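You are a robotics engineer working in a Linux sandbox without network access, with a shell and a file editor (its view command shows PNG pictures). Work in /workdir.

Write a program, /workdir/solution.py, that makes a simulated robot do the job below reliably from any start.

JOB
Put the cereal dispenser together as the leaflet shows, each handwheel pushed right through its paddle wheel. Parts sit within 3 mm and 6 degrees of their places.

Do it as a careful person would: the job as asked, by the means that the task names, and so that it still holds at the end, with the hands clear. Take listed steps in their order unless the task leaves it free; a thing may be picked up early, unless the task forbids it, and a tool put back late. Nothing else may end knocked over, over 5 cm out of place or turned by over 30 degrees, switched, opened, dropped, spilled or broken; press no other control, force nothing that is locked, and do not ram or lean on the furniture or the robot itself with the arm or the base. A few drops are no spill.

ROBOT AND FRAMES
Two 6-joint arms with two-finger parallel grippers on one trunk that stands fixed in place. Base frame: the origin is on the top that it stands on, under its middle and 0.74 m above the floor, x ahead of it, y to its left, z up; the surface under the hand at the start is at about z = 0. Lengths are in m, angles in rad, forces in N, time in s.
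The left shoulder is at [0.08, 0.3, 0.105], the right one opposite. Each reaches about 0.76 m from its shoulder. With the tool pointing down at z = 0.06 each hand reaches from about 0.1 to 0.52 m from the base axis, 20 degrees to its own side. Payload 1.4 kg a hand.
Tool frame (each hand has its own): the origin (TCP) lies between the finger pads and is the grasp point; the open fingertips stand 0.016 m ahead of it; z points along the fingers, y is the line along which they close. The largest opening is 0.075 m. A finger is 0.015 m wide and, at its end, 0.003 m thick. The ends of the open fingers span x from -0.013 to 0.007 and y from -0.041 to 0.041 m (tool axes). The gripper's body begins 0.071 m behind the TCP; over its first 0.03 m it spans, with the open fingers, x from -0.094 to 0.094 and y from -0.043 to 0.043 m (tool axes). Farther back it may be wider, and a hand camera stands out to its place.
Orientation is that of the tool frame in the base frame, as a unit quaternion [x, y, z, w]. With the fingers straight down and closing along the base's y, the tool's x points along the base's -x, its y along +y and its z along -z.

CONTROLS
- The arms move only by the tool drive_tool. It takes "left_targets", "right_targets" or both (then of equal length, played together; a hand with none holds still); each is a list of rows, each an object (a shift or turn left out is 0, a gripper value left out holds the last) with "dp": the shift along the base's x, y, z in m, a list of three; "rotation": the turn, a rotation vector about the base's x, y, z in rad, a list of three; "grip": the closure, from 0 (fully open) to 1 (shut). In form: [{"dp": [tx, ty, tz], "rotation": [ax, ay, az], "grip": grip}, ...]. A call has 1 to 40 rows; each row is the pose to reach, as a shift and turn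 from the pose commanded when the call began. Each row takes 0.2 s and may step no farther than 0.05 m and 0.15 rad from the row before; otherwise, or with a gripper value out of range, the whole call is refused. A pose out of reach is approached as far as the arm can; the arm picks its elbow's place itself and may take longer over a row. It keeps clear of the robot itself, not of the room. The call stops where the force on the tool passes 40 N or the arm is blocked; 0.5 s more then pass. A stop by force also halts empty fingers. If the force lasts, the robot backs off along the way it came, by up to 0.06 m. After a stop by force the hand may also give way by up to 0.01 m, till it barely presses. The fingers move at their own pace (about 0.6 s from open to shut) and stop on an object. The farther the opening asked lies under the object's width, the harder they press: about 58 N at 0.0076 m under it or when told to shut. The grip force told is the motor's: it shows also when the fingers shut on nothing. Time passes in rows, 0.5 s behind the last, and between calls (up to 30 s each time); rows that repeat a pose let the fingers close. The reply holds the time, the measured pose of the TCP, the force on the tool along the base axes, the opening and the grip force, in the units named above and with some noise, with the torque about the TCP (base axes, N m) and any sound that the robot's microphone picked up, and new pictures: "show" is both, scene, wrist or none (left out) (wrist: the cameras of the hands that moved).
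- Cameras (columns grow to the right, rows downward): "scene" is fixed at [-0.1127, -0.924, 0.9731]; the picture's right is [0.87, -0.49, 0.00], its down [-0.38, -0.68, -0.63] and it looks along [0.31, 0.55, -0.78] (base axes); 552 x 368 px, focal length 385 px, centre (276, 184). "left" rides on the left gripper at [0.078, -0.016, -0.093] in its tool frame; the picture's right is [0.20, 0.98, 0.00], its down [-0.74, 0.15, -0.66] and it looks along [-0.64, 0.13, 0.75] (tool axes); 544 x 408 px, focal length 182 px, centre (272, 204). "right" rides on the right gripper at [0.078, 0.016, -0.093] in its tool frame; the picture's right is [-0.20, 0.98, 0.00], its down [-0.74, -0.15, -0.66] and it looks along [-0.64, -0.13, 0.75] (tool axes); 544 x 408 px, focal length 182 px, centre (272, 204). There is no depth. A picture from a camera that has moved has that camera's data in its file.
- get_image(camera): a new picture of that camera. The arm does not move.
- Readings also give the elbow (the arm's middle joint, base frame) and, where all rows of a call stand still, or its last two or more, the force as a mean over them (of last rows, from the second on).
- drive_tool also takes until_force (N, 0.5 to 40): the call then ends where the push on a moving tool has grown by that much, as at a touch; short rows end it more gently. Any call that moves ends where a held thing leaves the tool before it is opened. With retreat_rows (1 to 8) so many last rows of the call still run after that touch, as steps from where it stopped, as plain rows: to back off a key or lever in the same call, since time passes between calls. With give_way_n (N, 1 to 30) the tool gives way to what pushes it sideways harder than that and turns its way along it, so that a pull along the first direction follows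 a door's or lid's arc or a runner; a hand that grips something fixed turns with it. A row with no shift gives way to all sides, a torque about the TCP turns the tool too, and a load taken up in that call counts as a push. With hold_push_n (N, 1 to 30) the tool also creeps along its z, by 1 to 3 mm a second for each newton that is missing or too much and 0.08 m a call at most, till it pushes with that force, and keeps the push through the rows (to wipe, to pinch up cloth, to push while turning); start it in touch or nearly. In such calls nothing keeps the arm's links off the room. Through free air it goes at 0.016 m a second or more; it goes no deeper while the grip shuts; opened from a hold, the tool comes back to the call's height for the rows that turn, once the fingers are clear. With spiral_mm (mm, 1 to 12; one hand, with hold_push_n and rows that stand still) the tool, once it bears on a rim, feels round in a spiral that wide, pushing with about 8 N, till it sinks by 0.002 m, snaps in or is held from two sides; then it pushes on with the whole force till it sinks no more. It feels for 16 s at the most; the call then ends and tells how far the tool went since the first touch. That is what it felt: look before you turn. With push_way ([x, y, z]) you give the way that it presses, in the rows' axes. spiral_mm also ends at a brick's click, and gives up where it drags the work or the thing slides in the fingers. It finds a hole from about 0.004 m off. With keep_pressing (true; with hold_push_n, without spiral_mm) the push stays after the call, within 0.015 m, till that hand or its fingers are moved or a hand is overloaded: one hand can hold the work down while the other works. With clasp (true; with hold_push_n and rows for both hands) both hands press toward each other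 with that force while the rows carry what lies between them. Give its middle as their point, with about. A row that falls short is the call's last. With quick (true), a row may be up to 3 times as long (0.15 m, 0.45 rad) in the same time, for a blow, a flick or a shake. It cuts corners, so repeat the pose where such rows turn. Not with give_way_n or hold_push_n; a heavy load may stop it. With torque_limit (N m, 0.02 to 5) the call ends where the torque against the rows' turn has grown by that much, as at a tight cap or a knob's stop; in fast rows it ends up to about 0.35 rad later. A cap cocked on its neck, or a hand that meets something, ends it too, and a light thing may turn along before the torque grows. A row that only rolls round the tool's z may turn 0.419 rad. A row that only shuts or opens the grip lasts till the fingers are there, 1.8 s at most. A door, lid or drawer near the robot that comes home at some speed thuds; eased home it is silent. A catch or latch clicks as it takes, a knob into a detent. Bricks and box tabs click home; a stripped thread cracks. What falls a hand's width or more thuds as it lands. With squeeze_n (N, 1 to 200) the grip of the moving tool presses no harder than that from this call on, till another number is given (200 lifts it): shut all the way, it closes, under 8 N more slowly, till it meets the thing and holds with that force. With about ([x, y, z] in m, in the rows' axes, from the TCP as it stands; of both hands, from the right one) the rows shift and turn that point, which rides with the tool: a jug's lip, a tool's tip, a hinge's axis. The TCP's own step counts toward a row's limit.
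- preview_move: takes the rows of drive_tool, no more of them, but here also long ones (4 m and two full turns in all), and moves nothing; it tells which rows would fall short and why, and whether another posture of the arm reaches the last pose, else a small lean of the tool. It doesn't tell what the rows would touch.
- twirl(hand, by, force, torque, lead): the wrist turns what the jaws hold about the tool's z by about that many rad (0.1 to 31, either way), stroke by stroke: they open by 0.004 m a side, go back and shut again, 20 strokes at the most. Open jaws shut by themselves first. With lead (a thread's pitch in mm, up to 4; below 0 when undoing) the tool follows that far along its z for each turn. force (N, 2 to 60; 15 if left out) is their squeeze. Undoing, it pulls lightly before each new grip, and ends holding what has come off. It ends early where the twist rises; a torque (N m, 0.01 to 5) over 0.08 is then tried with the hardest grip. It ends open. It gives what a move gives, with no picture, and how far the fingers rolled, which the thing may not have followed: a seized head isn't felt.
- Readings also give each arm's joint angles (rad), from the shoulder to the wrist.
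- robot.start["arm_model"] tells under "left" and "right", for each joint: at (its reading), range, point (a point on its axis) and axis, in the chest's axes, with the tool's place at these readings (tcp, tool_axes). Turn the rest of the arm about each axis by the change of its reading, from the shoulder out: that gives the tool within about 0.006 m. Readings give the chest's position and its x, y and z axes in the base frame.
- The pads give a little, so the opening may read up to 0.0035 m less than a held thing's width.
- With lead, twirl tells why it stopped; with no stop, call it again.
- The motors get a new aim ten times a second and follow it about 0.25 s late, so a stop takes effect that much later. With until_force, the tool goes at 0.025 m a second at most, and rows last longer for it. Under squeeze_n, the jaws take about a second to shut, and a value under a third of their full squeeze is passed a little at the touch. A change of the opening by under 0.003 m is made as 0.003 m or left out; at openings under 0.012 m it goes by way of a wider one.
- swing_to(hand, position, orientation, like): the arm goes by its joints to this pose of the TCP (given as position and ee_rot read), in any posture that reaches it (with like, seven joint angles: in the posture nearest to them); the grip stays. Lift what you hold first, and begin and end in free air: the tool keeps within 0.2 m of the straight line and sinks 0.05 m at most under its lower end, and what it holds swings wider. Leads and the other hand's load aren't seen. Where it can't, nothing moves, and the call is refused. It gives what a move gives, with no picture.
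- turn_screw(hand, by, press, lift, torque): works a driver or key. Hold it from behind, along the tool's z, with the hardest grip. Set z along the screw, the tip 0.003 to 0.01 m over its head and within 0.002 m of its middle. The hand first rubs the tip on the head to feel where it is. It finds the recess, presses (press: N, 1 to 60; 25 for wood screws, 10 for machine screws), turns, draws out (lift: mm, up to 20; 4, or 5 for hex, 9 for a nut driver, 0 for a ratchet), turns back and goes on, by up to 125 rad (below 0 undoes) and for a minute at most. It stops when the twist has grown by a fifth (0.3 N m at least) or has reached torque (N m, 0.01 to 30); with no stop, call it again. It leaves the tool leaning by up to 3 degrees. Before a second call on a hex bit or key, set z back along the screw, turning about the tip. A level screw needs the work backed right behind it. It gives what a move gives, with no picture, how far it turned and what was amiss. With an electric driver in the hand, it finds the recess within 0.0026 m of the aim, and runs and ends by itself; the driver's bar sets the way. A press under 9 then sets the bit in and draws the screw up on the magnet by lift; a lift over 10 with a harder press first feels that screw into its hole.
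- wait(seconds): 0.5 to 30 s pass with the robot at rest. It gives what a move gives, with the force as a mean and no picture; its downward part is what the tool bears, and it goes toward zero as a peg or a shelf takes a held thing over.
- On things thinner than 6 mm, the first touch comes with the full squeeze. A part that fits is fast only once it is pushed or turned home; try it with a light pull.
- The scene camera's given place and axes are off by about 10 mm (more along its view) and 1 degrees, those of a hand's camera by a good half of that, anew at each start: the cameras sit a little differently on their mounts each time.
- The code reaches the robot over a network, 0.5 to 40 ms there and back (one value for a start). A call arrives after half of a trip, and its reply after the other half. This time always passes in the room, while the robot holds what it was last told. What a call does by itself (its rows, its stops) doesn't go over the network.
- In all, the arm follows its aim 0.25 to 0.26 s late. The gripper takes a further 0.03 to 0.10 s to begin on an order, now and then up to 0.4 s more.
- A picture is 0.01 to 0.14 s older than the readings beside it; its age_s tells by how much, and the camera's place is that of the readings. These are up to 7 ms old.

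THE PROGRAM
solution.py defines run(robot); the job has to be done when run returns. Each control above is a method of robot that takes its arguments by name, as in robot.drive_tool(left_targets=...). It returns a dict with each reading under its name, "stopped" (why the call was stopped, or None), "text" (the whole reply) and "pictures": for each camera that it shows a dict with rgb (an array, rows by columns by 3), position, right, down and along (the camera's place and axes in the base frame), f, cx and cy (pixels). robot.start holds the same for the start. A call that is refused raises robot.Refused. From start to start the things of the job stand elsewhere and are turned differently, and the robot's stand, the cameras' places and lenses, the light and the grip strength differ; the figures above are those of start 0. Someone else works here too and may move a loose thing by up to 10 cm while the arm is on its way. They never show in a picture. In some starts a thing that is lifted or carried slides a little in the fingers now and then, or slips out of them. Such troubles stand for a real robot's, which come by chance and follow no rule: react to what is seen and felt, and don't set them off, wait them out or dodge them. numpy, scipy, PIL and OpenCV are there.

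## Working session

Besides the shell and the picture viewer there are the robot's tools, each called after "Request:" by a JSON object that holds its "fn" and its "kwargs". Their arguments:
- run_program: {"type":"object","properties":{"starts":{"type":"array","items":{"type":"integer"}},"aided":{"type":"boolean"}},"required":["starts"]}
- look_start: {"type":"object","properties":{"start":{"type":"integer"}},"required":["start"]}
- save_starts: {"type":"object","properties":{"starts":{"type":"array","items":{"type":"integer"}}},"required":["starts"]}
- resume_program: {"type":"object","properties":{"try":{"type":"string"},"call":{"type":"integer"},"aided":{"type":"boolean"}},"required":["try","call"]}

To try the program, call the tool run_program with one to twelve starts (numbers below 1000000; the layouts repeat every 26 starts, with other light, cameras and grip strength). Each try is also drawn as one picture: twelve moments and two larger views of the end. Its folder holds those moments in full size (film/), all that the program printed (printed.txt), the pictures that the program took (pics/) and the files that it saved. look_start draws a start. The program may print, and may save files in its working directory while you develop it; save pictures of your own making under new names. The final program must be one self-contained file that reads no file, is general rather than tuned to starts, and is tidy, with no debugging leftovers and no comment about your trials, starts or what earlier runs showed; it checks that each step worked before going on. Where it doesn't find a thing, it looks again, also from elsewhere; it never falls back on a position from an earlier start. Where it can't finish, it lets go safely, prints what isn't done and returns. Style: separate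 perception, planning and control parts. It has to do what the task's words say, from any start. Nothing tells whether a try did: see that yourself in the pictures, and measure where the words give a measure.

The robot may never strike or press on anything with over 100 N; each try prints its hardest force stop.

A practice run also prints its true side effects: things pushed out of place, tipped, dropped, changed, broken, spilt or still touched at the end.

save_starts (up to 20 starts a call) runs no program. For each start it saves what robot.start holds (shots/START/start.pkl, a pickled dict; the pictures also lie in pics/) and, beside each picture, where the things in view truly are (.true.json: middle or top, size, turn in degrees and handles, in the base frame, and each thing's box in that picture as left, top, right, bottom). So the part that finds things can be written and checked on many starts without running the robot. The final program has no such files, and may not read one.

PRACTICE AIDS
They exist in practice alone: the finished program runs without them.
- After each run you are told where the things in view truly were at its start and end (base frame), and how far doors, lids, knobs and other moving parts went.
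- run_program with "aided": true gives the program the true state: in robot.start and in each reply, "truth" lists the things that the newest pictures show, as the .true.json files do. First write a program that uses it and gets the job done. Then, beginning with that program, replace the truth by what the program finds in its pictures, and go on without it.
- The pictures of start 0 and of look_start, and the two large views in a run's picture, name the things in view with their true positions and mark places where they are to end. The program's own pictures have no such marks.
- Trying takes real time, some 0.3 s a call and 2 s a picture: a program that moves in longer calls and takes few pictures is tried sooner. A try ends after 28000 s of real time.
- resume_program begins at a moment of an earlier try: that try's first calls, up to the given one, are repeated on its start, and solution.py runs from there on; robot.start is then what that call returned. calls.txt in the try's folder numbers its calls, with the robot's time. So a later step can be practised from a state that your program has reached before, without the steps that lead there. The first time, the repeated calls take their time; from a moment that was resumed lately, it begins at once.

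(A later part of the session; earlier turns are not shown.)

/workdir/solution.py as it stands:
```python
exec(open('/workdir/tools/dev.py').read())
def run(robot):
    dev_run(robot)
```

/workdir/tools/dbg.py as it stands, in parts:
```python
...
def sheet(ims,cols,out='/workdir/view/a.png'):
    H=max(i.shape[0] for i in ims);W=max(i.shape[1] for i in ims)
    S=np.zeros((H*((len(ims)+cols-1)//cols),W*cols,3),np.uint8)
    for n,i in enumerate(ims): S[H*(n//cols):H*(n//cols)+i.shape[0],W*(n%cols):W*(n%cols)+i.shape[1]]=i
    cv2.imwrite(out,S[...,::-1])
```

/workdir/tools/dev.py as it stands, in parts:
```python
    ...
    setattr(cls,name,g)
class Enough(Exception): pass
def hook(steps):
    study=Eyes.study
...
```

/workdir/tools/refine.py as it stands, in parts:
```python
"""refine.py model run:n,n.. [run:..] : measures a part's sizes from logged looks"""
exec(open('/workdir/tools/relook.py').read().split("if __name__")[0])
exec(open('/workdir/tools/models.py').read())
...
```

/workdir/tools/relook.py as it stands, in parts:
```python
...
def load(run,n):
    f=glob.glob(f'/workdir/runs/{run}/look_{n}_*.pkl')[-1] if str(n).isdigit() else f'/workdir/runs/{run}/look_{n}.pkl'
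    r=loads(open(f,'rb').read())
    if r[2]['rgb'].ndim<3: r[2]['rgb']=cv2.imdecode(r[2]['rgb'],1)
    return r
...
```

```bash
cd /workdir; cat src/m_control.py src/j_room.py src/c_arm.py; cat tools/relook.py
```

```text
# ======================================================================================
# Control: moving an arm and its fingers
# ======================================================================================

TREMOR = np.array([1.3, 1.0, -1.0, 1.0, 1.0, 1.0])
ROW_SHIFT, ROW_TURN, MOST_ROWS, STOP_GAP = 0.048, 0.145, 40, 1.2 * DEG


class Trouble(Exception):
    """Something did not work as planned."""


class Change(Trouble):
    """A thing has moved or slipped, so the plan no longer holds."""


class DeadEnd(Exception):
    """The job cannot be finished."""


def dead_bands(q):
    """How far each joint's aim has to lead before it moves; shoulder and elbow stick more as they bear more."""
    upper = UPPER_ARM * np.sin(q[..., 1])
    fore = (rot_y(q[..., 1] + q[..., 2] - np.pi / 2) @ FOREARM)[..., 0]
    bands = np.zeros(q.shape) + [0.4, 0.4, 0.7, 1.3, 1.0, 0.82]
    bands[..., 1] += np.abs(4.5 * upper + 3.0 * fore + 0.1)
    bands[..., 2] += np.abs(2.1 * fore)
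    return bands * DEG


def paced(q, durations):
    """Resamples postures so that each step lasts one row; the durations of the given steps are in rows."""
    clock = np.r_[0, np.cumsum(durations + 1e-9)]
    ticks = np.linspace(0, clock[-1], int(np.ceil(clock[-1])) + 1)[1:]
    return np.stack([np.interp(ticks, clock, joint) for joint in q.T], 1)


class Arm:
    """Drives one arm to true poses. Its aim is the posture last commanded, as the motors read it."""

    def __init__(self, robot, world, hand):
        self.robot, self.world, self.hand, self.tool = robot, world, hand, world.tools[hand]
        self.aim, self.reply, self.vigour = self.tool.q.copy(), robot.start, np.ones(6)

    def send(self, rows, grip=None):
        base, poses = tool_pose(self.hand, self.aim), tool_pose(self.hand, rows)
        targets = [{"dp": (pose[:3, 3] - base[:3, 3]).tolist(), "rotation": rot_log(pose[:3, :3] @ base[:3, :3].T).tolist()}
                   for pose in poses]
        if grip is not None:
            targets[0]["grip"] = float(np.clip(1 - grip / WIDEST, 0, 1))
        try:
            self.reply = self.robot.drive_tool(**{self.hand + "_targets": targets})
        except self.robot.Refused as refusal:
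            raise Trouble(f"a move was refused: {refusal}") from refusal
        self.world.note(self.reply)
        hitch = self.reply["stopped"] or ("short by" in self.reply["text"] and "out of reach")
        self.aim = self.tool.q.copy() if hitch else rows[-1].copy()
        if hitch:
            raise Trouble(f"the {self.hand} arm stopped: {hitch}")

    def readings_for(self, pose):
        """The joints' readings for a true pose. Where a joint is at its stop, the tool leans rather than leave its place."""
        q, error = joints_for(self.hand, pose) - self.tool.misreading(), self.tool.misreading()
        free = (q > LOWER + STOP_GAP) & (q < UPPER - STOP_GAP)
        q = np.clip(q, LOWER + STOP_GAP, UPPER - STOP_GAP)
        for _ in range(0 if free.all() else 4):
            reached, weights = tool_pose(self.hand, q + error), 1 / spread(1, 3)
            slopes = jacobian(self.hand, q + error, reached)[:, free] * weights[:, None]
            q[free] += np.linalg.lstsq(slopes, offset(reached, pose) * weights, rcond=1e-3)[0]
        return q

    def drive(self, rows, grip=None):
        """Runs through postures, as the motors read them, with more rows where a step is too long."""
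        steps, rows = [], np.clip(rows, LOWER + STOP_GAP, UPPER - STOP_GAP)
        for a, b in zip([self.aim, *rows], rows):
            poses = tool_pose(self.hand, np.array([a, b]))
            count = int(max(apart(*poses) / ROW_SHIFT, angle_between(*poses) / ROW_TURN)) + 1
            steps += list(np.linspace(a, b, count + 1)[1:])
        for chunk in np.array_split(np.array(steps), (len(steps) - 1) // MOST_ROWS + 1):
            self.send(chunk, grip)

    def trembling(self, rows, tail):
        """Adds the small to and fro that frees the joints from their friction, dying away over the tail."""
        sizes = np.r_[np.full(len(rows), 1.65), np.linspace(1.95, 1.05, tail), 0]
        rows = np.concatenate([rows, np.repeat(rows[-1:], tail + 1, 0)])
        return rows + (sizes * (-1) ** np.arange(len(rows)))[:, None] * TREMOR * self.vigour * dead_bands(rows)

    def learn_from_rest(self):
        """In free air and after a tremor the arm should rest where it is aimed; a joint that stuck needs more vigour."""
        errors = self.tool.q - self.aim
        self.vigour = np.clip(self.vigour + 0.15 * ramp(np.abs(errors), 0.25 * DEG, 0.5 * DEG) - 0.03, 0.95, 1.35)
        self.aim += 0.6 * errors

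    def travel(self, path, body, grip=None, settle=False):
        """Follows true postures, slower where little room is left and toward the ends."""
        q = dense(path, 0.006)
        poses = tool_pose(self.hand, q)
        turns_by = angle_between(poses[1:], poses[:-1])
        strides = np.maximum(apart(poses[1:], poses[:-1]), 0.2 * turns_by)
        gone = np.cumsum(strides)
        speeds = np.minimum(np.clip(0.8 * body.clearance(q[1:]), 0.011, 0.04), 0.01 + 0.6 * np.minimum(gone, gone[-1] - gone))
        rows = paced(q, np.maximum(strides / speeds, np.maximum(turns_by, np.abs(np.diff(q, axis=0)).max(1)) / 0.125))
        lead = 0.8 * dead_bands(rows) * np.tanh(np.diff(rows, axis=0, prepend=q[:1]) / 0.006)
        rows = rows - self.tool.misreading()
        self.drive(np.concatenate([rows + lead, self.trembling(rows[-1:], 7) if settle else rows[-1:] + lead[-1:]]), grip)
        self.aim = np.clip(self.aim, self.tool.q - 3 * DEG, self.tool.q + 3 * DEG)
        if settle:
            self.learn_from_rest()

    def glide(self, targets, step=4 * MM, tail=8, free=True):
        """Moves the tool straight through true poses, freed from friction."""
        poses = [self.tool.pose()]
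        for target in targets:
            start = poses[-1]
            count = int(max(apart(start, target), 0.12 * angle_between(start, target)) / step) + 1
            poses += [blend(start, target, share) for share in np.linspace(0, 1, count + 1)[1:]]
        rows = np.array([self.readings_for(pose) for pose in poses[1:]])
        lead = 0.2 * dead_bands(rows) * np.tanh(np.diff(rows, axis=0, prepend=self.tool.q[None]) / 0.006)
        lead[-1] = 0
        self.drive(self.trembling(rows + lead, tail))
        if free:
            self.learn_from_rest()

    def circle(self, target, along, radius):
        """Leads the tool once round a true pose, across the way along which it presses."""
        across = np.linalg.svd(along[None])[2][1:]
        angles = np.linspace(0, 2.5 * np.pi, 11)
        radii = radius * np.r_[0.6, np.ones(9), 0.5]
        shifts = radii[:, None] * np.c_[np.cos(angles), np.sin(angles)] @ across
        rows = joints_for(self.hand, shifted(target, np.r_[shifts, [0 * along]])) - self.tool.misreading()
        self.drive(self.trembling(rows, 2))

    def haul(self, path):
        """Moves the tool along true poses against a drag, aiming ahead by as much as the soft joints give."""
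        lead, k = np.zeros(6), 0
        for _ in range(len(path) + 8):
            wanted = self.readings_for(path[k])
            self.drive(np.linspace(self.aim, wanted + lead, 4)[1:])
            lead = np.clip(lead + 0.7 * (wanted - self.tool.q), -22 * DEG, 22 * DEG)
            behind = apart(self.tool.pose(), path[k])
            if k == len(path) - 1 and behind < 4 * MM:
                break
            k = min(k + (behind < 0.012), len(path) - 1)

    def relax(self):
        count = int(np.abs(self.aim - self.tool.q).max() / (3 * DEG)) + 1
        self.drive(np.linspace(self.aim, self.tool.q, count + 1)[1:])

    def grip(self, opening):
        self.send(self.aim[None], opening)


# ======================================================================================
# Planning: keeping clear of the room
# ======================================================================================

FIXTURES = [(at(0, 0, 55), (48, 48, 55)), (at(-45, 0, 250), (45, 30, 150)),
            (at(60, 300, 10), (36, 100, 10)), (at(60, -300, 10), (36, 100, 10)),
            (at(470, 100, 0, rot_y(25 * DEG)) @ at(50, 0, 150), (50, 350, 150))]
FAR_ENOUGH, FINGER_TRUST, OVERHEAD = 0.06, 6 * MM, 0.165
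LEVERS = np.array([0.5, 0.5, 0.4, 0.3, 0.25, 0.15])


class Room:
    """Boxes around the fixtures, the parts of a layout and the arm that rests."""

    def __init__(self, layout, extras):
        boxes = [(pose, np.array(half) * MM, None) for pose, half in FIXTURES + extras]
        boxes += [(pose @ frame(centre), half, part) for part, pose in layout.items() for centre, half in part.kind.shape.boxes]
        poses, self.halves, self.owners = (np.array(column) for column in zip(*boxes))
        self.centres, self.axes = poses[:, :3, 3], poses[:, :3, :3]
        self.reach = (np.abs(self.axes) @ self.halves[..., None])[..., 0] + FAR_ENOUGH

    def gaps(self, points, trusted=()):
        """Each point's distance from the nearest box; the trusted parts count as a little farther off."""
        flat = points.reshape(-1, 3)
        near = np.all((self.centres + self.reach > flat.min(0)) & (self.centres - self.reach < flat.max(0)), 1)
        axes = self.axes[near].transpose(2, 0, 1)
        local = axes.astype(np.float32) @ flat.T.astype(np.float32) - np.sum(axes * self.centres[near], 2, np.float32)[..., None]
        outside = np.maximum(np.abs(local) - self.halves[near].T[..., None].astype(np.float32), 0)
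        distances = np.sqrt(np.sum(outside * outside, 0))
        distances[[owner in trusted for owner in self.owners[near]]] += FINGER_TRUST
        return distances.min(0, initial=1.0).reshape(points.shape[:-1])

    def floor_gaps(self, points, below=0.14, cell=4 * MM):
        """Each point's distance, as seen from above, from the boxes that begin below that height."""
        free = np.ones(np.ceil((TABLE_HIGH - TABLE_LOW) / cell).astype(int)[::-1], np.uint8)
        signs = np.stack(np.meshgrid(*3 * [(-1, 1)]), -1).reshape(-1, 3)
        for centre, axes, half in zip(self.centres, self.axes, self.halves):
            corners = centre + signs * half @ axes.T
            if corners[:, 2].min() < below:
                cv2.fillConvexPoly(free, cv2.convexHull(np.round((corners[:, :2] - TABLE_LOW) / cell).astype(np.int32)), 0)
        gaps = cv2.distanceTransform(np.pad(free[1:-1, 1:-1], 1), cv2.DIST_L2, 5) * cell
        cells = np.clip(np.round((points[..., :2] - TABLE_LOW) / cell).astype(int), 0, np.array(free.shape[::-1]) - 1)
        return gaps[cells[..., 1], cells[..., 0]]


class Body:
    """An arm in a room, with its opening and the points of what it carries, in the tool's axes."""

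    def __init__(self, tool, room, opening, load=np.zeros((0, 3))):
        self.hand, self.spare, self.room, self.laden = tool.hand, tool.spare, room, len(load) > 0
        self.balls = np.concatenate([gripper_balls(tool.hand, opening), np.c_[load, np.full(len(load), 2 * MM)]])

    def clearance(self, q, trusted=None):
        """The least gap to the room and to the arm itself. Fingers may come near the trusted parts and the table."""
        points, axes, tool = arm_chain(self.hand, q)
        hand, radii, links = carry(tool, self.balls[:, :3]), self.balls[:, 3], link_centres(points, axes)
        fingers, rest = hand[:, :FINGER_COUNT], hand[:, FINGER_COUNT:]
        credit = 0.0 if trusted is None else FINGER_TRUST
        own = np.concatenate([points[:, :1], points[:, :1] - 0.055 * UP, links[:, :5]], 1)
        gaps = [np.minimum(self.room.gaps(fingers, trusted or ()), fingers[..., 2] + credit) - radii[:FINGER_COUNT],
                np.minimum(self.room.gaps(rest), rest[..., 2]) - radii[FINGER_COUNT:],
                self.room.gaps(links) - LINK_RADII,
                (norm(hand[:, :, None] - own[:, None]) - np.r_[0.048, 0.045, LINK_RADII[:5]]).min(2) - radii]
        return np.minimum(np.concatenate(gaps, 1).min(1), FAR_ENOUGH)


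def posture(hand, azimuth, radius, height, pitch):
    """Joint angles that put the tool that far from the shoulder's axis and over the table, leaning outward."""
    pose = frame(arm_root(hand) * [1, 1, 0], rot_z(azimuth)) @ frame(np.stack([radius, 0 * radius, height], -1), rot_y(-pitch) @ FINGERS_DOWN)
    return joints_for(hand, pose)


def arm_boxes(hand, q):
    """Boxes, as (pose, half sizes in millimetres), around an arm; the robot wants much room at its elbow and forearm."""
    points, axes, tool = arm_chain(hand, q)
    boxes = [(frame(centre), 3 * [radius / MM + 45 * (k > 2)]) for k, (centre, radius) in enumerate(zip(link_centres(points, axes), LINK_RADII))]
    return boxes + [(frame(arm_root(hand) - 0.03 * UP), (48, 48, 78)), (tool @ at(6, 0, -115), (103, 50, 50)),
                    (tool @ at(-30, 0, -26), (45, 50, 42))]


def between(start, end, spacing):
    shares = np.linspace(0, 1, int(np.abs(end - start) @ LEVERS / spacing) + 2)
    return start + shares[:, None] * (end - start)


def dense(path, spacing):
    return np.concatenate([between(a, b, spacing)[:-1] for a, b in zip(path, path[1:])] + [path[-1:]])


class Route:
    """Finds a way between two postures. An empty hand keeps over the height of all loose things where it can."""

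    def __init__(self, body, start, goal):
        self.body, self.ends, self.climb = body, np.array([start, goal]), 0.0
        self.end_gaps, self.end_tools = body.clearance(self.ends), tool_pose(body.hand, self.ends)

    def lay_nodes(self):
        """Postures near each end, and travelling postures in between."""
        body, tools = self.body, self.end_tools
        nearby = [shifted(tool, height * way) for tool in tools for way in (UP, -tool[:3, 2])
                  for height in (0.015, 0.03, 0.05, 0.08, 0.11)]
        random = np.random.default_rng(0)
        for tool in tools:
            sizes = random.uniform(0.1, 1, (130, 1))
            shifts = sizes * (0.13 * UP + 0.05 * random.normal(size=(130, 3)))
            twists = Rotation.from_rotvec(sizes * 0.25 * random.normal(size=(130, 3))).as_matrix()
            nearby += list(frame(tool[:3, 3] + shifts, twists @ tool[:3, :3]))
        radius, height, pitch = np.meshgrid(np.arange(0.13, 0.42, 0.07), np.arange(0.07, 0.45, 0.06), np.arange(0, 61, 20) * DEG)
        levels = posture(body.hand, 0.0, radius.ravel(), height.ravel(), pitch.ravel())
        nodes, groups = [joints_for(body.hand, np.array(nearby))], [-1 - np.arange(len(nearby))]
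        for heading in self.ends[:, 0]:
            for roll in self.ends[:, 5]:
                nodes.append(np.c_[np.full(len(levels), heading), levels[:, 1:5], np.full(len(levels), roll)])
                groups.append(np.arange(len(levels)))
        usable = body.spare(np.concatenate(nodes)) > 0.07
        self.nodes, self.groups = np.concatenate(nodes)[usable], np.concatenate(groups)[usable]

    def slack(self, q, margin):
        """The clearance beyond the margin, which shrinks toward the two ends."""
        travel = np.abs(q[:, None] - self.ends) @ LEVERS
        gaps = self.body.clearance(q) - np.minimum((self.end_gaps - 3 * MM + 0.06 * travel).min(1), margin)
        places, ends = tool_pose(self.body.hand, q)[:, :3, 3], self.end_tools[:, :3, 3]
        lowest = (ends[:, 2] - 0.05 + self.climb * norm(places[:, None, :2] - ends[:, :2])).min(1)
        return np.minimum(gaps, places[:, 2] - np.minimum(lowest, OVERHEAD))

    def is_straight(self, margin):
        return self.passable(*self.ends, margin)

    def passable(self, a, b, margin):
        q = between(a, b, 0.015)
        return all(len(part) == 0 or self.slack(part, margin).min() >= 0 for part in (q[2::4], q))

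    def search(self, margin, patience=120):
        clear = self.slack(self.nodes, margin) >= 0
        nodes, groups = np.concatenate([self.ends, self.nodes[clear]]), np.r_[-1000, -1001, self.groups[clear]]
        places = tool_pose(self.body.hand, nodes)[:, :3, 3]
        lengths = norm((nodes[:, None] - nodes) * LEVERS) + norm(places[:, None] - places)
        linked = (np.argsort(np.argsort(lengths, 1), 1) < 12) | (groups[:, None] == groups)
        lengths, checked = (lengths + 0.01) * (linked | linked.T), set()
        for _ in range(patience):
            before = dijkstra(csr_matrix(lengths), indices=1, return_predecessors=True)[1]
            if before[0] < 0:
                break
            path = [0]
            while path[-1] != 1:
                path.append(before[path[-1]])
            failed = [(a, b) for a, b in zip(path, path[1:])
                      if (a, b) not in checked and not self.passable(nodes[a], nodes[b], margin)]
            if not failed:
                return self.shortened(list(nodes[path]), margin)
            checked.update(zip(path, path[1:]))
            for a, b in failed:
                lengths[a, b] = lengths[b, a] = 0
        return None

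    def shortened(self, path, margin):
        for k in range(len(path) - 2):
            for skip in range(len(path) - 1, k + 1, -1):
                if self.passable(path[k], path[skip], margin):
                    del path[k + 1:skip]
                    break

    def find(self):
        self.lay_nodes()
        for self.climb, margin in ((1.4, 0.028), (0.0, 0.028), (0.0, 0.018), (0.0, 0.01), (0.0, 0.006))[self.body.laden:]:
            path = self.ends if self.is_straight(margin) else self.search(margin)
            if path is not None:
                return path
        return None


# ======================================================================================
# The arms' geometry
# ======================================================================================

SIDES = {"right": 1, "left": -1}
LOWER = np.array([-2.583, -1.535, 0.035, -1.535, 0.035, -2.059])
UPPER = np.array([3.019, 2.059, 3.054, 1.535, 3.106, 2.059])
UPPER_ARM, FOREARM, WRIST_DROP = 0.264, np.array([0.245, 0.0, 0.06]), 0.074
WRIST_TO_TOOL = np.array([-0.044, 0.0, -0.1662])
FINGERS_DOWN = np.diag([-1.0, 1.0, -1.0])
WIDEST = 0.075

FINGER_BALLS = np.array([  # x, distance outside the pad, z, radius
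    (3.5, 1.5, 13.5, 2.5), (-3, 1.5, 13.5, 2.5), (-9, 2, 8, 3), (3, 2.5, 3, 3.5), (-16, 3, -2, 4),
    (1, 4.5, -12, 5.5), (-25, 4.5, -12, 5.5), (-2, 8, -29, 9), (-21, 8, -29, 9), (-40, 8, -31, 9),
    (-6, 12, -54, 13), (-32, 12, -54, 13), (-58, 12, -56, 13), (-82, 12, -67, 13)]) * MM
BODY_BALLS = np.array(  # x, y toward the camera's side, z, radius
    [(x, y, -84, 16) for x in (-8, -44, -80) for y in (-33, 0, 33)]
    + [(-44, 0, -115, 33), (-44, 0, -145, 33), (5, 5, -121, 11), (32, 9, -116, 11), (58, 13, -110, 11),
       (87, 17, -103, 22)]) * MM
LINK_RADII = np.array([38, 36, 36, 44, 36, 34, 34, 34, 38, 40, 36]) * MM
FINGER_COUNT = 2 * len(FINGER_BALLS)


def arm_root(hand):
    return np.array([0.06, -0.3 * SIDES[hand], 0.105])


def arm_chain(hand, q):
    """A point on each joint's axis, the axes, and the tool's pose."""
    s, q = SIDES[hand], np.moveaxis(q, -1, 0)
    turn = rot_z(s * q[0])
    shoulder = arm_root(hand) + 0.02 * turn[..., 0]
    elbow = shoulder + UPPER_ARM * (turn @ rot_y(q[1]))[..., 2]
    wrist = elbow + turn @ rot_y(q[1] + q[2] - np.pi / 2) @ FOREARM
    pitched = turn @ rot_y(q[1] + q[2] + q[3] - np.pi)
    knuckle = wrist - WRIST_DROP * pitched[..., 2]
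    rolled = pitched @ rot_x(-s * (q[4] - np.pi / 2)) @ rot_z(-s * q[5])
    points = np.stack([shoulder - 0.02 * turn[..., 0], shoulder, elbow, wrist, knuckle, knuckle], -2)
    axes = np.stack([s * turn[..., 2]] + 3 * [turn[..., 1]] + [-s * pitched[..., 0], -s * rolled[..., 2]], -2)
    return points, axes, frame(knuckle + rolled @ WRIST_TO_TOOL, rolled @ FINGERS_DOWN)


def tool_pose(hand, q):
    return arm_chain(hand, q)[2]


def jacobian(hand, q, pose):
    """The twist of a pose that rides on the tool, in its own axes, for a turn of each joint."""
    points, axes, _ = arm_chain(hand, q)
    return np.r_[(np.cross(axes, pose[:3, 3] - points) @ pose[:3, :3]).T, (axes @ pose[:3, :3]).T]


def joints_for(hand, pose):
    """Joint angles for a tool pose, with the elbow up; the elbow is straight beyond the arm's length."""
    s, rolled = SIDES[hand], pose[..., :3, :3] @ FINGERS_DOWN
    x, y, z = np.moveaxis(pose[..., :3, 3] - rolled @ WRIST_TO_TOOL - arm_root(hand), -1, 0)
    heading = np.arctan2(y, x)
    local = rot_z(-heading) @ rolled
    lean = np.arcsin(np.clip(-local[..., 1, 2], -1, 1))
    pitch, roll = np.arctan2(local[..., 0, 2], local[..., 2, 2]), np.arctan2(local[..., 1, 0], local[..., 1, 1])
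    out, up = np.hypot(x, y) - 0.02 + WRIST_DROP * np.sin(pitch), z + WRIST_DROP * np.cos(pitch)
    forearm = norm(FOREARM)
    cosine = np.clip((out ** 2 + up ** 2 - UPPER_ARM ** 2 - forearm ** 2) / (2 * UPPER_ARM * forearm), -1, 1)
    bend = np.arccos(cosine)
    shoulder = np.arctan2(out, up) - np.arctan2(forearm * np.sin(bend), UPPER_ARM + forearm * cosine)
    elbow = bend + np.arctan2(FOREARM[2], FOREARM[0])
    return np.stack([s * heading, shoulder, elbow, pitch + np.pi - shoulder - elbow, np.pi / 2 - s * lean, -s * roll], -1)


def joint_room(q):
    """How far the joints are from their stops, the elbow from being straight and the wrist from locking."""
    stops = np.minimum(q - LOWER, UPPER - q).min(-1)
    forearm = q[..., 1] + q[..., 2]
    knuckle = (0.02 + UPPER_ARM * np.sin(q[..., 1]) + FOREARM[0] * np.sin(forearm) - FOREARM[2] * np.cos(forearm)
               + WRIST_DROP * np.sin(forearm + q[..., 3]))
    return np.min([stops, (q[..., 2] - 0.5) / 2, (1.2 - np.abs(q[..., 4] - np.pi / 2)) / 2, 3.5 * (knuckle - 0.04)], 0)


def gripper_balls(hand, opening):
    """Balls (x, y, z, radius) that fill the fingers, then the gripper's body and camera."""
    finger = FINGER_BALLS + [0, opening / 2, 0, 0]
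    return np.concatenate([finger, finger * [1, -1, 1, 1], BODY_BALLS * [1, SIDES[hand], 1, 1]])


def link_centres(points, axes):
    """Centres of the balls that fill the upper arm, the forearm and the wrist."""
    shoulder, elbow, wrist, knuckle = (points[..., k, :] for k in (1, 2, 3, 4))
    across = unit(np.cross(wrist - elbow, axes[..., 2, :]))
    crook = elbow + 0.23 * (wrist - elbow) + 0.055 * across
    ahead = np.cross(axes[..., 3, :], unit(wrist - knuckle))
    centres = [shoulder + share * (elbow - shoulder) for share in (0.3, 0.53, 0.76, 1.0)]
    centres += [crook + share * (wrist - crook) for share in (0.0, 0.25, 0.5, 0.75, 1.0)]
    return np.stack(centres + [knuckle, knuckle + 0.06 * ahead], -2)


def arm_balls(hand, q, opening):
    points, axes, tool = arm_chain(hand, q)
    gripper = gripper_balls(hand, opening)
    centres = np.concatenate([carry(tool, gripper[:, :3]), link_centres(points, axes)], -2)
    return centres, np.r_[gripper[:, 3], LINK_RADII]
"""relook.py run n[,n..] [scale] [box] : redo looks offline and draw them"""
exec(open('/workdir/tools/dev.py').read())
def load(run,n):
    f=glob.glob(f'/workdir/runs/{run}/look_{n}_*.pkl')[-1] if str(n).isdigit() else f'/workdir/runs/{run}/look_{n}.pkl'
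    r=loads(open(f,'rb').read())
    if r[2]['rgb'].ndim<3: r[2]['rgb']=cv2.imdecode(r[2]['rgb'],1)
    return r
def redo(run,n):
    W,cam,pic,watched,T=load(run,n); tried={}; fol=Sight.follow
    def fol2(s,part,w):
        f=fol(s,part,w); tried[part]=f; return f
    Sight.follow=fol2; s=Eyes(None,W).study(cam,pic,watched); Sight.follow=fol
    tried.update(s.fits); return W,s,tried,watched,T
if __name__=='__main__':
    run=glob.glob('/workdir/runs/%s*'%sys.argv[1])[0].split('/')[-1]; ims=[]
    sc=float(sys.argv[3]) if len(sys.argv)>3 else 1
    box=None if len(sys.argv)<5 else 'fit' if sys.argv[4]=='fit' else [int(v) for v in sys.argv[4].split(',')]
    for n in sys.argv[2].split(','):
        W,s,tried,watched,T=redo(run,n)
        print(n,' '.join('%s%s %.2f/%d'%('' if p in s.fits else '!',short(p),f.support,f.size) for p,f in tried.items() if f.size))
        fs=[f for p,f in tried.items() if box!='fit' or p is watched[0]]
        ims.append(draw(s.view,fs if not os.environ.get('RAW') or box=='fit' else [],sc,box,text=n))
    sheet(ims,int(os.environ.get('COLS',min(len(ims),3 if sc!=1 else 2))))
```

```bash
cd /workdir; python3 - <<'P'
s=open('tools/sm').read()
s=s.replace("print(' ',' '.join(out));","""txt=' '.join(out).split('\\n'); res=[]; last=None; n=0
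for t in txt:
    key=re.sub(r'!\\d+ ','',t).strip()
    if t.strip().startswith('!'):
        if key==last: n+=1; res[-1]=first+' x%d'%(n+1); continue
        last=key; n=0; first=t; res.append(t)
    elif len(t.split())>1 or not res: res.append(t); last=None
print(' '+'\\n'.join(res));""")
open('tools/sm','w').write(s)
s=open('tools/dev.py').read()
if 'def print(' not in s:
    s=s.replace("class Enough(Exception): pass","class Enough(Exception): pass\nsol.print=lambda *a,**k: None if str(a[0]).startswith('Trying') else print(*a,**k)")
open('tools/dev.py','w').write(s)
P
cat tools/dbg.py | head -30; tools/sm 027_start5; tools/sm 027_start14
```

```text
import sys,pickle,time,json,glob
sys.path.insert(0,'/workdir/tools')
from sol import *
np.set_printoptions(precision=2,suppress=True,linewidth=200)
TN={'dispenser stand':'stand','crumb tray':'tray','dispenser bridge':'bridge','dispenser chute':'chute','paddle wheel':'paddle wheel','cereal hopper':'hopper','orange handwheel':'orange handwheel','green handwheel':'green handwheel','orange hopper lid':'orange lid','green hopper lid':'green lid'}
def terr(part,truth):
    c=[t for t in truth if TN.get(t['name'])==part.name]
    if not c: return None
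    m=part.middle(); t=min(c,key=lambda t:norm(np.array(t['centre'])-m)); P=part.pose()
    per={'stand':360,'hopper':90,'orange lid':90,'green lid':90,'orange handwheel':360,'green handwheel':360}.get(part.name,180)
    yaw=np.degrees(np.arctan2(P[1,1],P[0,1]))-90
    return np.r_[(m-t['centre'])*1000,(yaw-t['yaw']+per/2)%per-per/2]
def draw(view,fits,sc=2,box=None,rot=True,pad=12,text=None):
    cs=[f.contour for f in fits if f is not None and len(f.contour.points)]
    if box=='fit' and cs:
        P=np.concatenate([c.pixels for c in cs]); lo=np.maximum(P.min(0)-pad,0).astype(int); hi=np.minimum(P.max(0)+pad,view.size).astype(int)
    elif box is None or box=='fit': lo,hi=np.zeros(2,int),view.size
    else: lo,hi=np.array(box[:2]),np.array(box[2:])
    if sc>20: sc=sc/max(hi-lo)
    im=cv2.resize(view.rgb[lo[1]:hi[1],lo[0]:hi[0]].astype(np.uint8),None,fx=sc,fy=sc,interpolation=cv2.INTER_CUBIC)
    for c in cs:
        good=c.found() if hasattr(c,'merits') else np.ones(len(c.points))
        for p,n,g in zip(c.pixels,c.normals,good):
            q=(p-lo+.5)*sc-.5; t=np.array([n[1],-n[0]])*sc*.6
            cv2.line(im,tuple(((q-t)*16).astype(int)),tuple(((q+t)*16).astype(int)),(255,255,0) if g>.15 else (255,0,255),1,cv2.LINE_AA,4)
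    im=np.ascontiguousarray(im[::-1,::-1]) if rot and view.size[1]>400 else im
    if text: cv2.putText(im,text,(3,14),0,.5,(0,255,255),1,cv2.LINE_AA)
    return im
def sheet(ims,cols,out='/workdir/view/a.png'):
    H=max(i.shape[0] for i in ims);W=max(i.shape[1] for i in ims)
== 027_start5 624  1252 
 tr>L 
  !19 the tray has moved
  !24 the tray is not where it was
  br>L ch>R st>R trR brR chR chR pwR pwR ohL 
  !291 the stand has moved
  !352 the orange handwheel does not come in line with its place x2
  !437 the orange handwheel does not go in
  ohL ghR hoR hoR olR 
  !609 the orange lid does not come in line with its place
  !622 the hands find no way to put the orange lid in
  END tr1.0 br1.0/0.71 ch1.4 ch1.4 pawh0.4 pawh2.1/0.74 orha1.6 grha1.1 ho1.6/9.36 ho1.6 orli354.4/9.00 grli376.1/9.00
Not done, or not in its place: hopper, orange lid, green lid.
== 027_start14 507   998 
 ch>R 
  !21 the chute has moved
  ch>R ho>R st>R trR br>L br>L brR chR chR pwR pwR ohL gh>R ghR hoR hoR olR glR FIN
  END tr1.4 br1.0 ch0.9/0.90 ch1.4 pawh1.8 pawh0.6/1.00 orha1.2 grha0.4 ho1.8 ho1.4/1.63 orli1.7 grli2.4
Not done, or not in its place: paddle wheel, hopper.
```

```bash
cd /workdir; W=190 N=100 X='glide err|CHECK|grip' tools/lg 027_start5 500 624
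```

```text
/workdir/runs/027_start5
502 1030 look right grha 0.66/55
502 1030 verify grha True 0.51
502 1030 DONE green handwheel [-0.2 -1.5 -0.2 0.1 -0. -0.2] T [ 59.3 -9.4 157. ] yaw 0 tilt 91 z [0.135, 0.179] bel [-1. 0. 0.] st [0.304, -0.326]
502 1030 MOVE hopper right 1.3 seat [ 32. -11. 126. 15. 105. 13.] [-11. -30. 98. 63. 76. -13.] plan 0s
504 1034 look right ho 0.38/401
506 1038 look right ho 0.60/363
511 1048 look right ho 0.58/254
513 1050 look scene 
514 1050 look right !st 0.00/0 !br 0.00/0 ch 0.73/63 ho 0.62/252
516 1054 look right !st 0.35/13 br 0.68/37 !ch 0.58/12 ho 0.61/252
518 1060 misfit@9 2.1 0.1 [ 0.2 -2.1 0. -0.2 0.1 -0.1]
519 1062 misfit@9 1.4 -0.9 [-0.1 -1.4 -0.9 -0.3 0. 0.1]
520 1065 misfit@9 2.1 -1.2 [-1.4 -1. -1.3 -0.3 -0. 0.5]
521 1065 look right !st 0.28/11 br 0.74/66 ch 0.63/15 ho 0.62/252
521 1065 misfit@9 2.0 -1.1 [-1. -1.5 -1.2 -0.4 -0.1 0.4]
522 1068 misfit@9 1.5 -1.3 [ 1.3 -0.2 -1.5 -0.3 -0.2 -0.3]
523 1070 misfit@9 0.8 -1.1 [ 0.7 0.1 -1.1 -0.2 -0. -0.1]
524 1070 look right !st 0.29/11 br 0.71/64 ch 0.66/15 ho 0.62/253
524 1070 misfit@9 0.5 -0.9 [-0.3 -0.3 -0.9 -0.1 0. 0.1]
525 1073 misfit@0 0.7 -1.2 [ 0.3 0.5 -1.2 -0. 0. -0.2]
526 1073 look right !st 0.29/11 br 0.74/83 ch 0.64/19 ho 0.63/247
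526 1073 misfit@0 0.7 -1.4 [ 0.2 0.7 -1.4 -0. -0. 0. ]
530 1078 look right ho 0.56/391
530 1078 verify ho True 0.16
530 1078 DONE hopper [-0.1 -0. -0.5 0.7 0. -0.4] T [-61.3 2.6 231. ] yaw 0 tilt 0 z [0.166, 0.296] bel [-0. -0. 0.] st [0.304, -0.326]
530 1078 MOVE hopper right 1.8 seat [-38. 23. 85. 41. 47. -51.] [-42. -14. 87. 69. 54. -38.] plan 0s
532 1081 look right ho 0.40/325
534 1086 look right ho 0.59/383
536 1090 look right ho 0.58/377
540 1101 look right ho 0.47/250
542 1104 look scene 
543 1104 look right ho 0.54/249
545 1106 look right !st 0.00/0 !br 0.00/0 ho 0.56/247 !ch 0.61/11
547 1112 misfit@9 1.5 1.0 [ 0.7 -1.3 0.9 -0.3 -0.3 0. ]
548 1114 misfit@9 0.5 -0.5 [ 0.5 -0.2 -0.5 -0. -0.1 0. ]
549 1114 look right !st 0.00/0 !br 0.35/13 ho 0.58/246 !ch 0.63/13
549 1114 misfit@9 1.6 -1.5 [-0.7 1.2 -1.6 -0.1 0.2 0.3]
550 1117 misfit@9 0.8 -0.8 [ 0.8 -0.2 -0.9 -0.1 0.2 -0.1]
551 1117 look right !st 0.00/0 br 0.86/19 ho 0.59/246 !ch 0.72/9
551 1117 misfit@9 2.6 -0.9 [ 1.4 -1.7 -1. -0.4 0.1 -0.5]
552 1120 misfit@9 0.8 0.2 [ 0.3 -0.6 0.2 -0. 0.1 -0.2]
553 1120 look right !st 0.00/0 br 0.84/16 ho 0.59/246 !ch 0.69/9
553 1120 misfit@9 1.7 0.3 [ 0.8 -1.2 0.3 -0.1 0.1 -0.5]
554 1123 misfit@9 0.7 -0.5 [-0. -0.7 -0.5 -0.2 0.1 -0.1]
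555 1123 look right !st 0.00/0 br 0.89/18 ho 0.57/246 !ch 0.65/13
555 1123 misfit@9 0.9 -0.4 [ 0. -0.9 -0.5 -0.2 0.1 -0.1]
556 1126 misfit@0 0.9 -0.4 [ 0.7 0.6 -0.6 0.3 -0.4 -0. ]
557 1126 look right !st 0.00/0 br 0.91/25 ho 0.59/243 !ch 0.68/6
557 1126 misfit@0 0.8 -0.6 [ 0.7 0.2 -0.8 0.2 -0.4 -0.1]
561 1131 look right ho 0.61/372
561 1131 verify ho True 0.22
561 1131 DONE hopper [ 0.3 0.5 -0.2 0.4 -0.3 0.3] T [ 60. 1.6 231. ] yaw 1 tilt 0 z [0.166, 0.296] bel [-1. 2. 0.] st [0.304, -0.326]
561 1131 MOVE orange lid right 2.7 seat [ 37. 23. 108. 8. 56. -34.] [ 8. -29. 89. 68. 90. 0.] plan 0s
563 1138 look right orli 0.71/156
565 1142 look right orli 0.56/296
570 1154 look right orli 0.46/269
572 1158 look scene 
573 1158 look right orli 0.48/268 ho 0.47/268
575 1161 look right !st 0.00/0 !br 0.00/0 !ch 0.00/0 orli 0.50/267 !ho 0.29/263
577 1166 misfit@10 1.1 0.2 [ 0.1 -1.1 -0. -0.4 -0.1 0. ]
578 1169 misfit@10 0.6 -0.0 [-0.5 0.2 -0.1 -0. -0.2 0. ]
579 1169 look right !st 0.10/9 !br 0.00/0 !ch 0.00/0 orli 0.50/267 ho 0.49/198
579 1169 misfit@10 9.2 2.5 [-2.6 -8.4 2.3 0.6 0. -0.4]
580 1172 misfit@10 1.7 1.1 [ 0.6 0.8 1. -0. 0.2 -0.6]
581 1175 misfit@10 1.2 0.2 [-0. 1.2 0. 0.2 0.2 -0. ]
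582 1177 misfit@10 1.5 0.7 [-0.1 1.4 0.5 0.3 -0.1 0.1]
583 1177 look right !st 0.00/0 !br 0.00/0 !ch 0.00/0 orli 0.50/267 ho 0.45/211
583 1177 misfit@10 1.4 0.8 [-0.3 1.1 0.6 0.5 0. 0.3]
584 1180 misfit@10 0.6 2.0 [-0.4 -0.1 1.8 0.4 -0.2 0.1]
585 1183 misfit@10 0.8 0.1 [ 0.3 0.4 0.1 -0.1 -0. 0.2]
586 1183 look right !st 0.00/0 !br 0.00/0 !ch 0.00/0 orli 0.51/267 ho 0.47/211
586 1183 misfit@10 0.8 0.4 [0.3 0.4 0.3 0.2 0. 0.3]
588 1186 look right !st 0.00/0 !br 0.00/0 !ch 0.00/0 orli 0.42/215 ho 0.57/224
588 1186 misfit@0 5.5 7.5 [0.9 4.7 5. 5.5 0.2 0.4]
588 1186 misfit@0 5.5 7.5 [0.9 4.7 5. 5.5 0.2 0.4]
590 1191 misfit@10 3.6 1.8 [ 0.6 3.2 1.4 0.7 -0.2 0.3]
591 1194 misfit@10 0.5 -0.7 [ 0.1 0.4 -0.9 -0.2 -0.1 0.1]
592 1194 look right !st 0.11/6 !br 0.00/0 !ch 0.00/0 orli 0.53/266 !ho 0.14/214
592 1194 misfit@10 1.1 0.1 [-0.6 0.6 -0. 0.2 0.1 0.3]
594 1197 look right !st 0.00/0 !br 0.00/0 !ch 0.00/0 orli 0.44/216 ho 0.55/227
594 1197 misfit@0 6.9 5.5 [-1.5 6.3 4.7 1.9 -0. -0.4]
594 1197 misfit@0 6.9 5.5 [-1.5 6.3 4.7 1.9 -0. -0.4]
596 1202 misfit@10 2.2 -0.6 [ 1.1 -0.7 -0.6 -0. 0. -0.7]
597 1204 misfit@10 0.3 -0.7 [ 0.1 -0. -0.8 -0.2 0.1 -0.2]
598 1204 look right !st 0.12/9 !br 0.00/0 !ch 0.00/0 orli 0.52/266 ho 0.47/191
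598 1204 misfit@10 4.8 -4.0 [-1.2 -1.6 -4.2 -0.6 0. -2.3]
599 1208 misfit@10 1.4 -2.3 [ 0.4 -1.2 -2.4 -0.2 0.1 -0.2]
600 1210 misfit@10 0.6 1.4 [ 0.3 0.4 1.4 0. -0. -0.1]
601 1210 look right !st 0.00/0 !br 0.00/0 !ch 0.00/0 orli 0.52/265 ho 0.43/214
601 1210 misfit@10 5.0 -8.1 [ 3.7 1.3 -8.7 -0.5 -0.7 -1. ]
602 1214 misfit@10 2.2 0.7 [0.1 2.1 0.6 0.3 0. 0.1]
603 1216 misfit@10 1.0 1.4 [-0.7 0. 1.3 0.1 0.1 0.3]
604 1219 misfit@10 0.6 -1.4 [ 0.1 -0.6 -1.6 -0.4 0. 0. ]
605 1219 look right !st 0.00/0 !br 0.00/0 !ch 0.00/0 orli 0.51/265 ho 0.56/213
605 1219 misfit@10 4.0 -4.6 [-0.3 -0.3 -6.1 -2. 1.4 3. ]
606 1222 misfit@10 3.0 -3.0 [-1. -2.1 -3.5 -0.9 -0.2 0.6]
607 1224 misfit@10 1.4 -0.5 [-0.1 -1.3 -0.7 -0.3 -0. 0.1]
608 1227 misfit@10 0.7 1.8 [-0.6 0.2 1.6 0.3 -0.1 -0. ]
609 1227 look right !st 0.00/0 !br 0.00/0 !ch 0.00/0 orli 0.50/265 ho 0.37/105
609 1227 misfit@10 8.1 -2.8 [-4.4 -2.2 -5.7 6.2 -0.6 2.6]
Trying again, as the orange handwheel does not come in line with its place.
Trying again, as the orange handwheel does not come in line with its place.
Trying again, as the orange handwheel does not go in.
Trying again, as the orange lid does not come in line with its place.
Not done, or not in its place: hopper, orange lid, green lid.
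```

```bash
cd /workdir; export OMP_NUM_THREADS=1 OPENBLAS_NUM_THREADS=1; COLS=2 python3 tools/relook.py 027_start5 573,575,579,588 1.5
```

```text
573 orli 0.48/268 ho 0.47/268
575 ho 0.46/359 orli 0.50/267 !ho 0.29/263
579 ch 0.48/40 !grha 0.02/6 ho 0.43/398 orli 0.50/267 !st 0.10/9 ho 0.49/198
588 ch 0.41/33 ho 0.53/388 orli 0.42/215 ho 0.57/224
```

View /workdir/view/a.png

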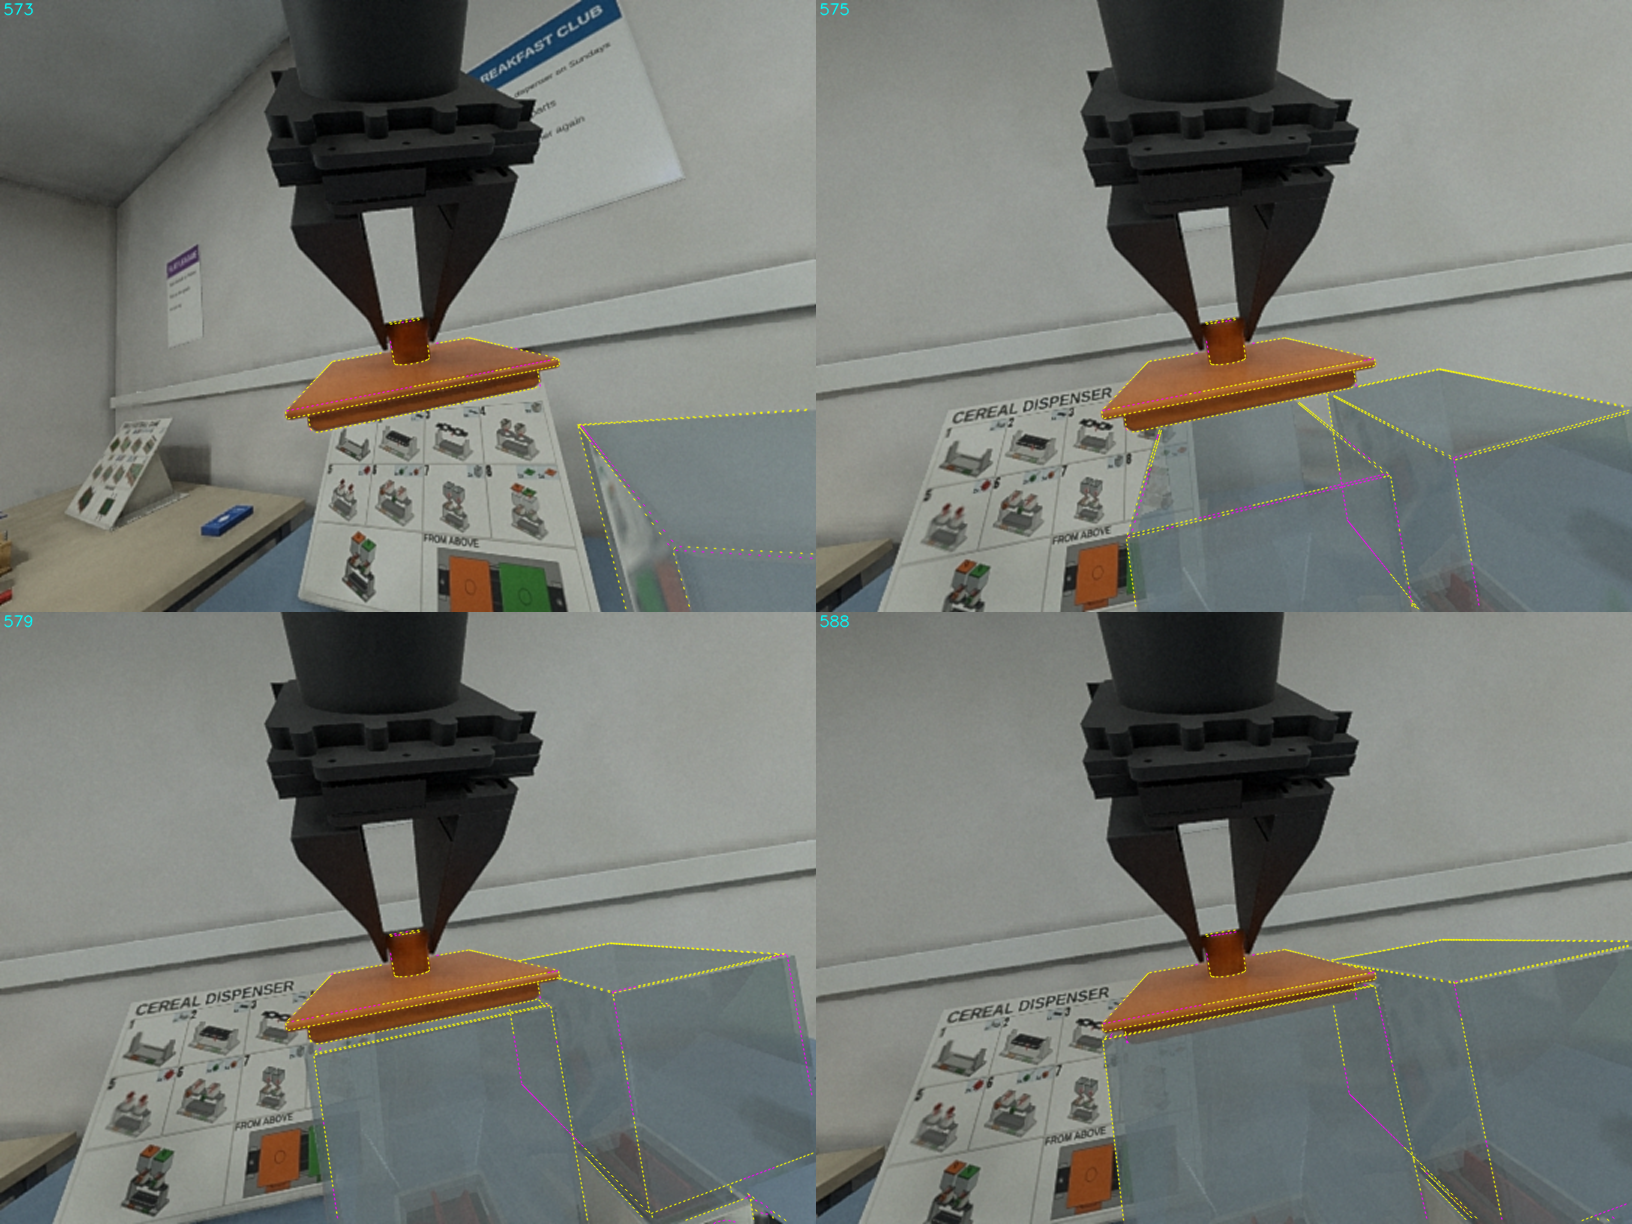

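```bash
cd /workdir; export OMP_NUM_THREADS=1 OPENBLAS_NUM_THREADS=1; cat > tools/raw.py <<'P'
"""raw.py run n,n scale x0,y0,x1,y1 (in the upright picture) [gain] : contrast-stretched crops"""
exec(open('/workdir/tools/relook.py').read().split("if __name__")[0])
run=glob.glob('/workdir/runs/%s*'%sys.argv[1])[0].split('/')[-1]; ims=[]; sc=float(sys.argv[3]); b=[int(v) for v in sys.argv[4].split(',')]; g=float(sys.argv[5]) if len(sys.argv)>5 else 1
for n in sys.argv[2].split(','):
    W,cam,pic,w,T=load(run,n); im=pic['rgb']
    if cam!='scene': im=im[::-1,::-1]
    im=im[b[1]:b[3],b[0]:b[2]].astype(np.float32)
    if g!=1: im=cv2.GaussianBlur(im,(0,0),.6); im=(im-np.median(im.reshape(-1,3),0))*g+128
    im=cv2.resize(np.clip(im,0,255).astype(np.uint8),None,fx=sc,fy=sc,interpolation=cv2.INTER_CUBIC); cv2.putText(im,n,(3,14),0,.5,(0,255,255),1,cv2.LINE_AA); ims.append(im)
sheet(ims,int(os.environ.get('COLS',2)))
P
python3 tools/raw.py 027_start5 575,579,588,601 2.2 170,200,544,408 4
```

```text
(no output)
```

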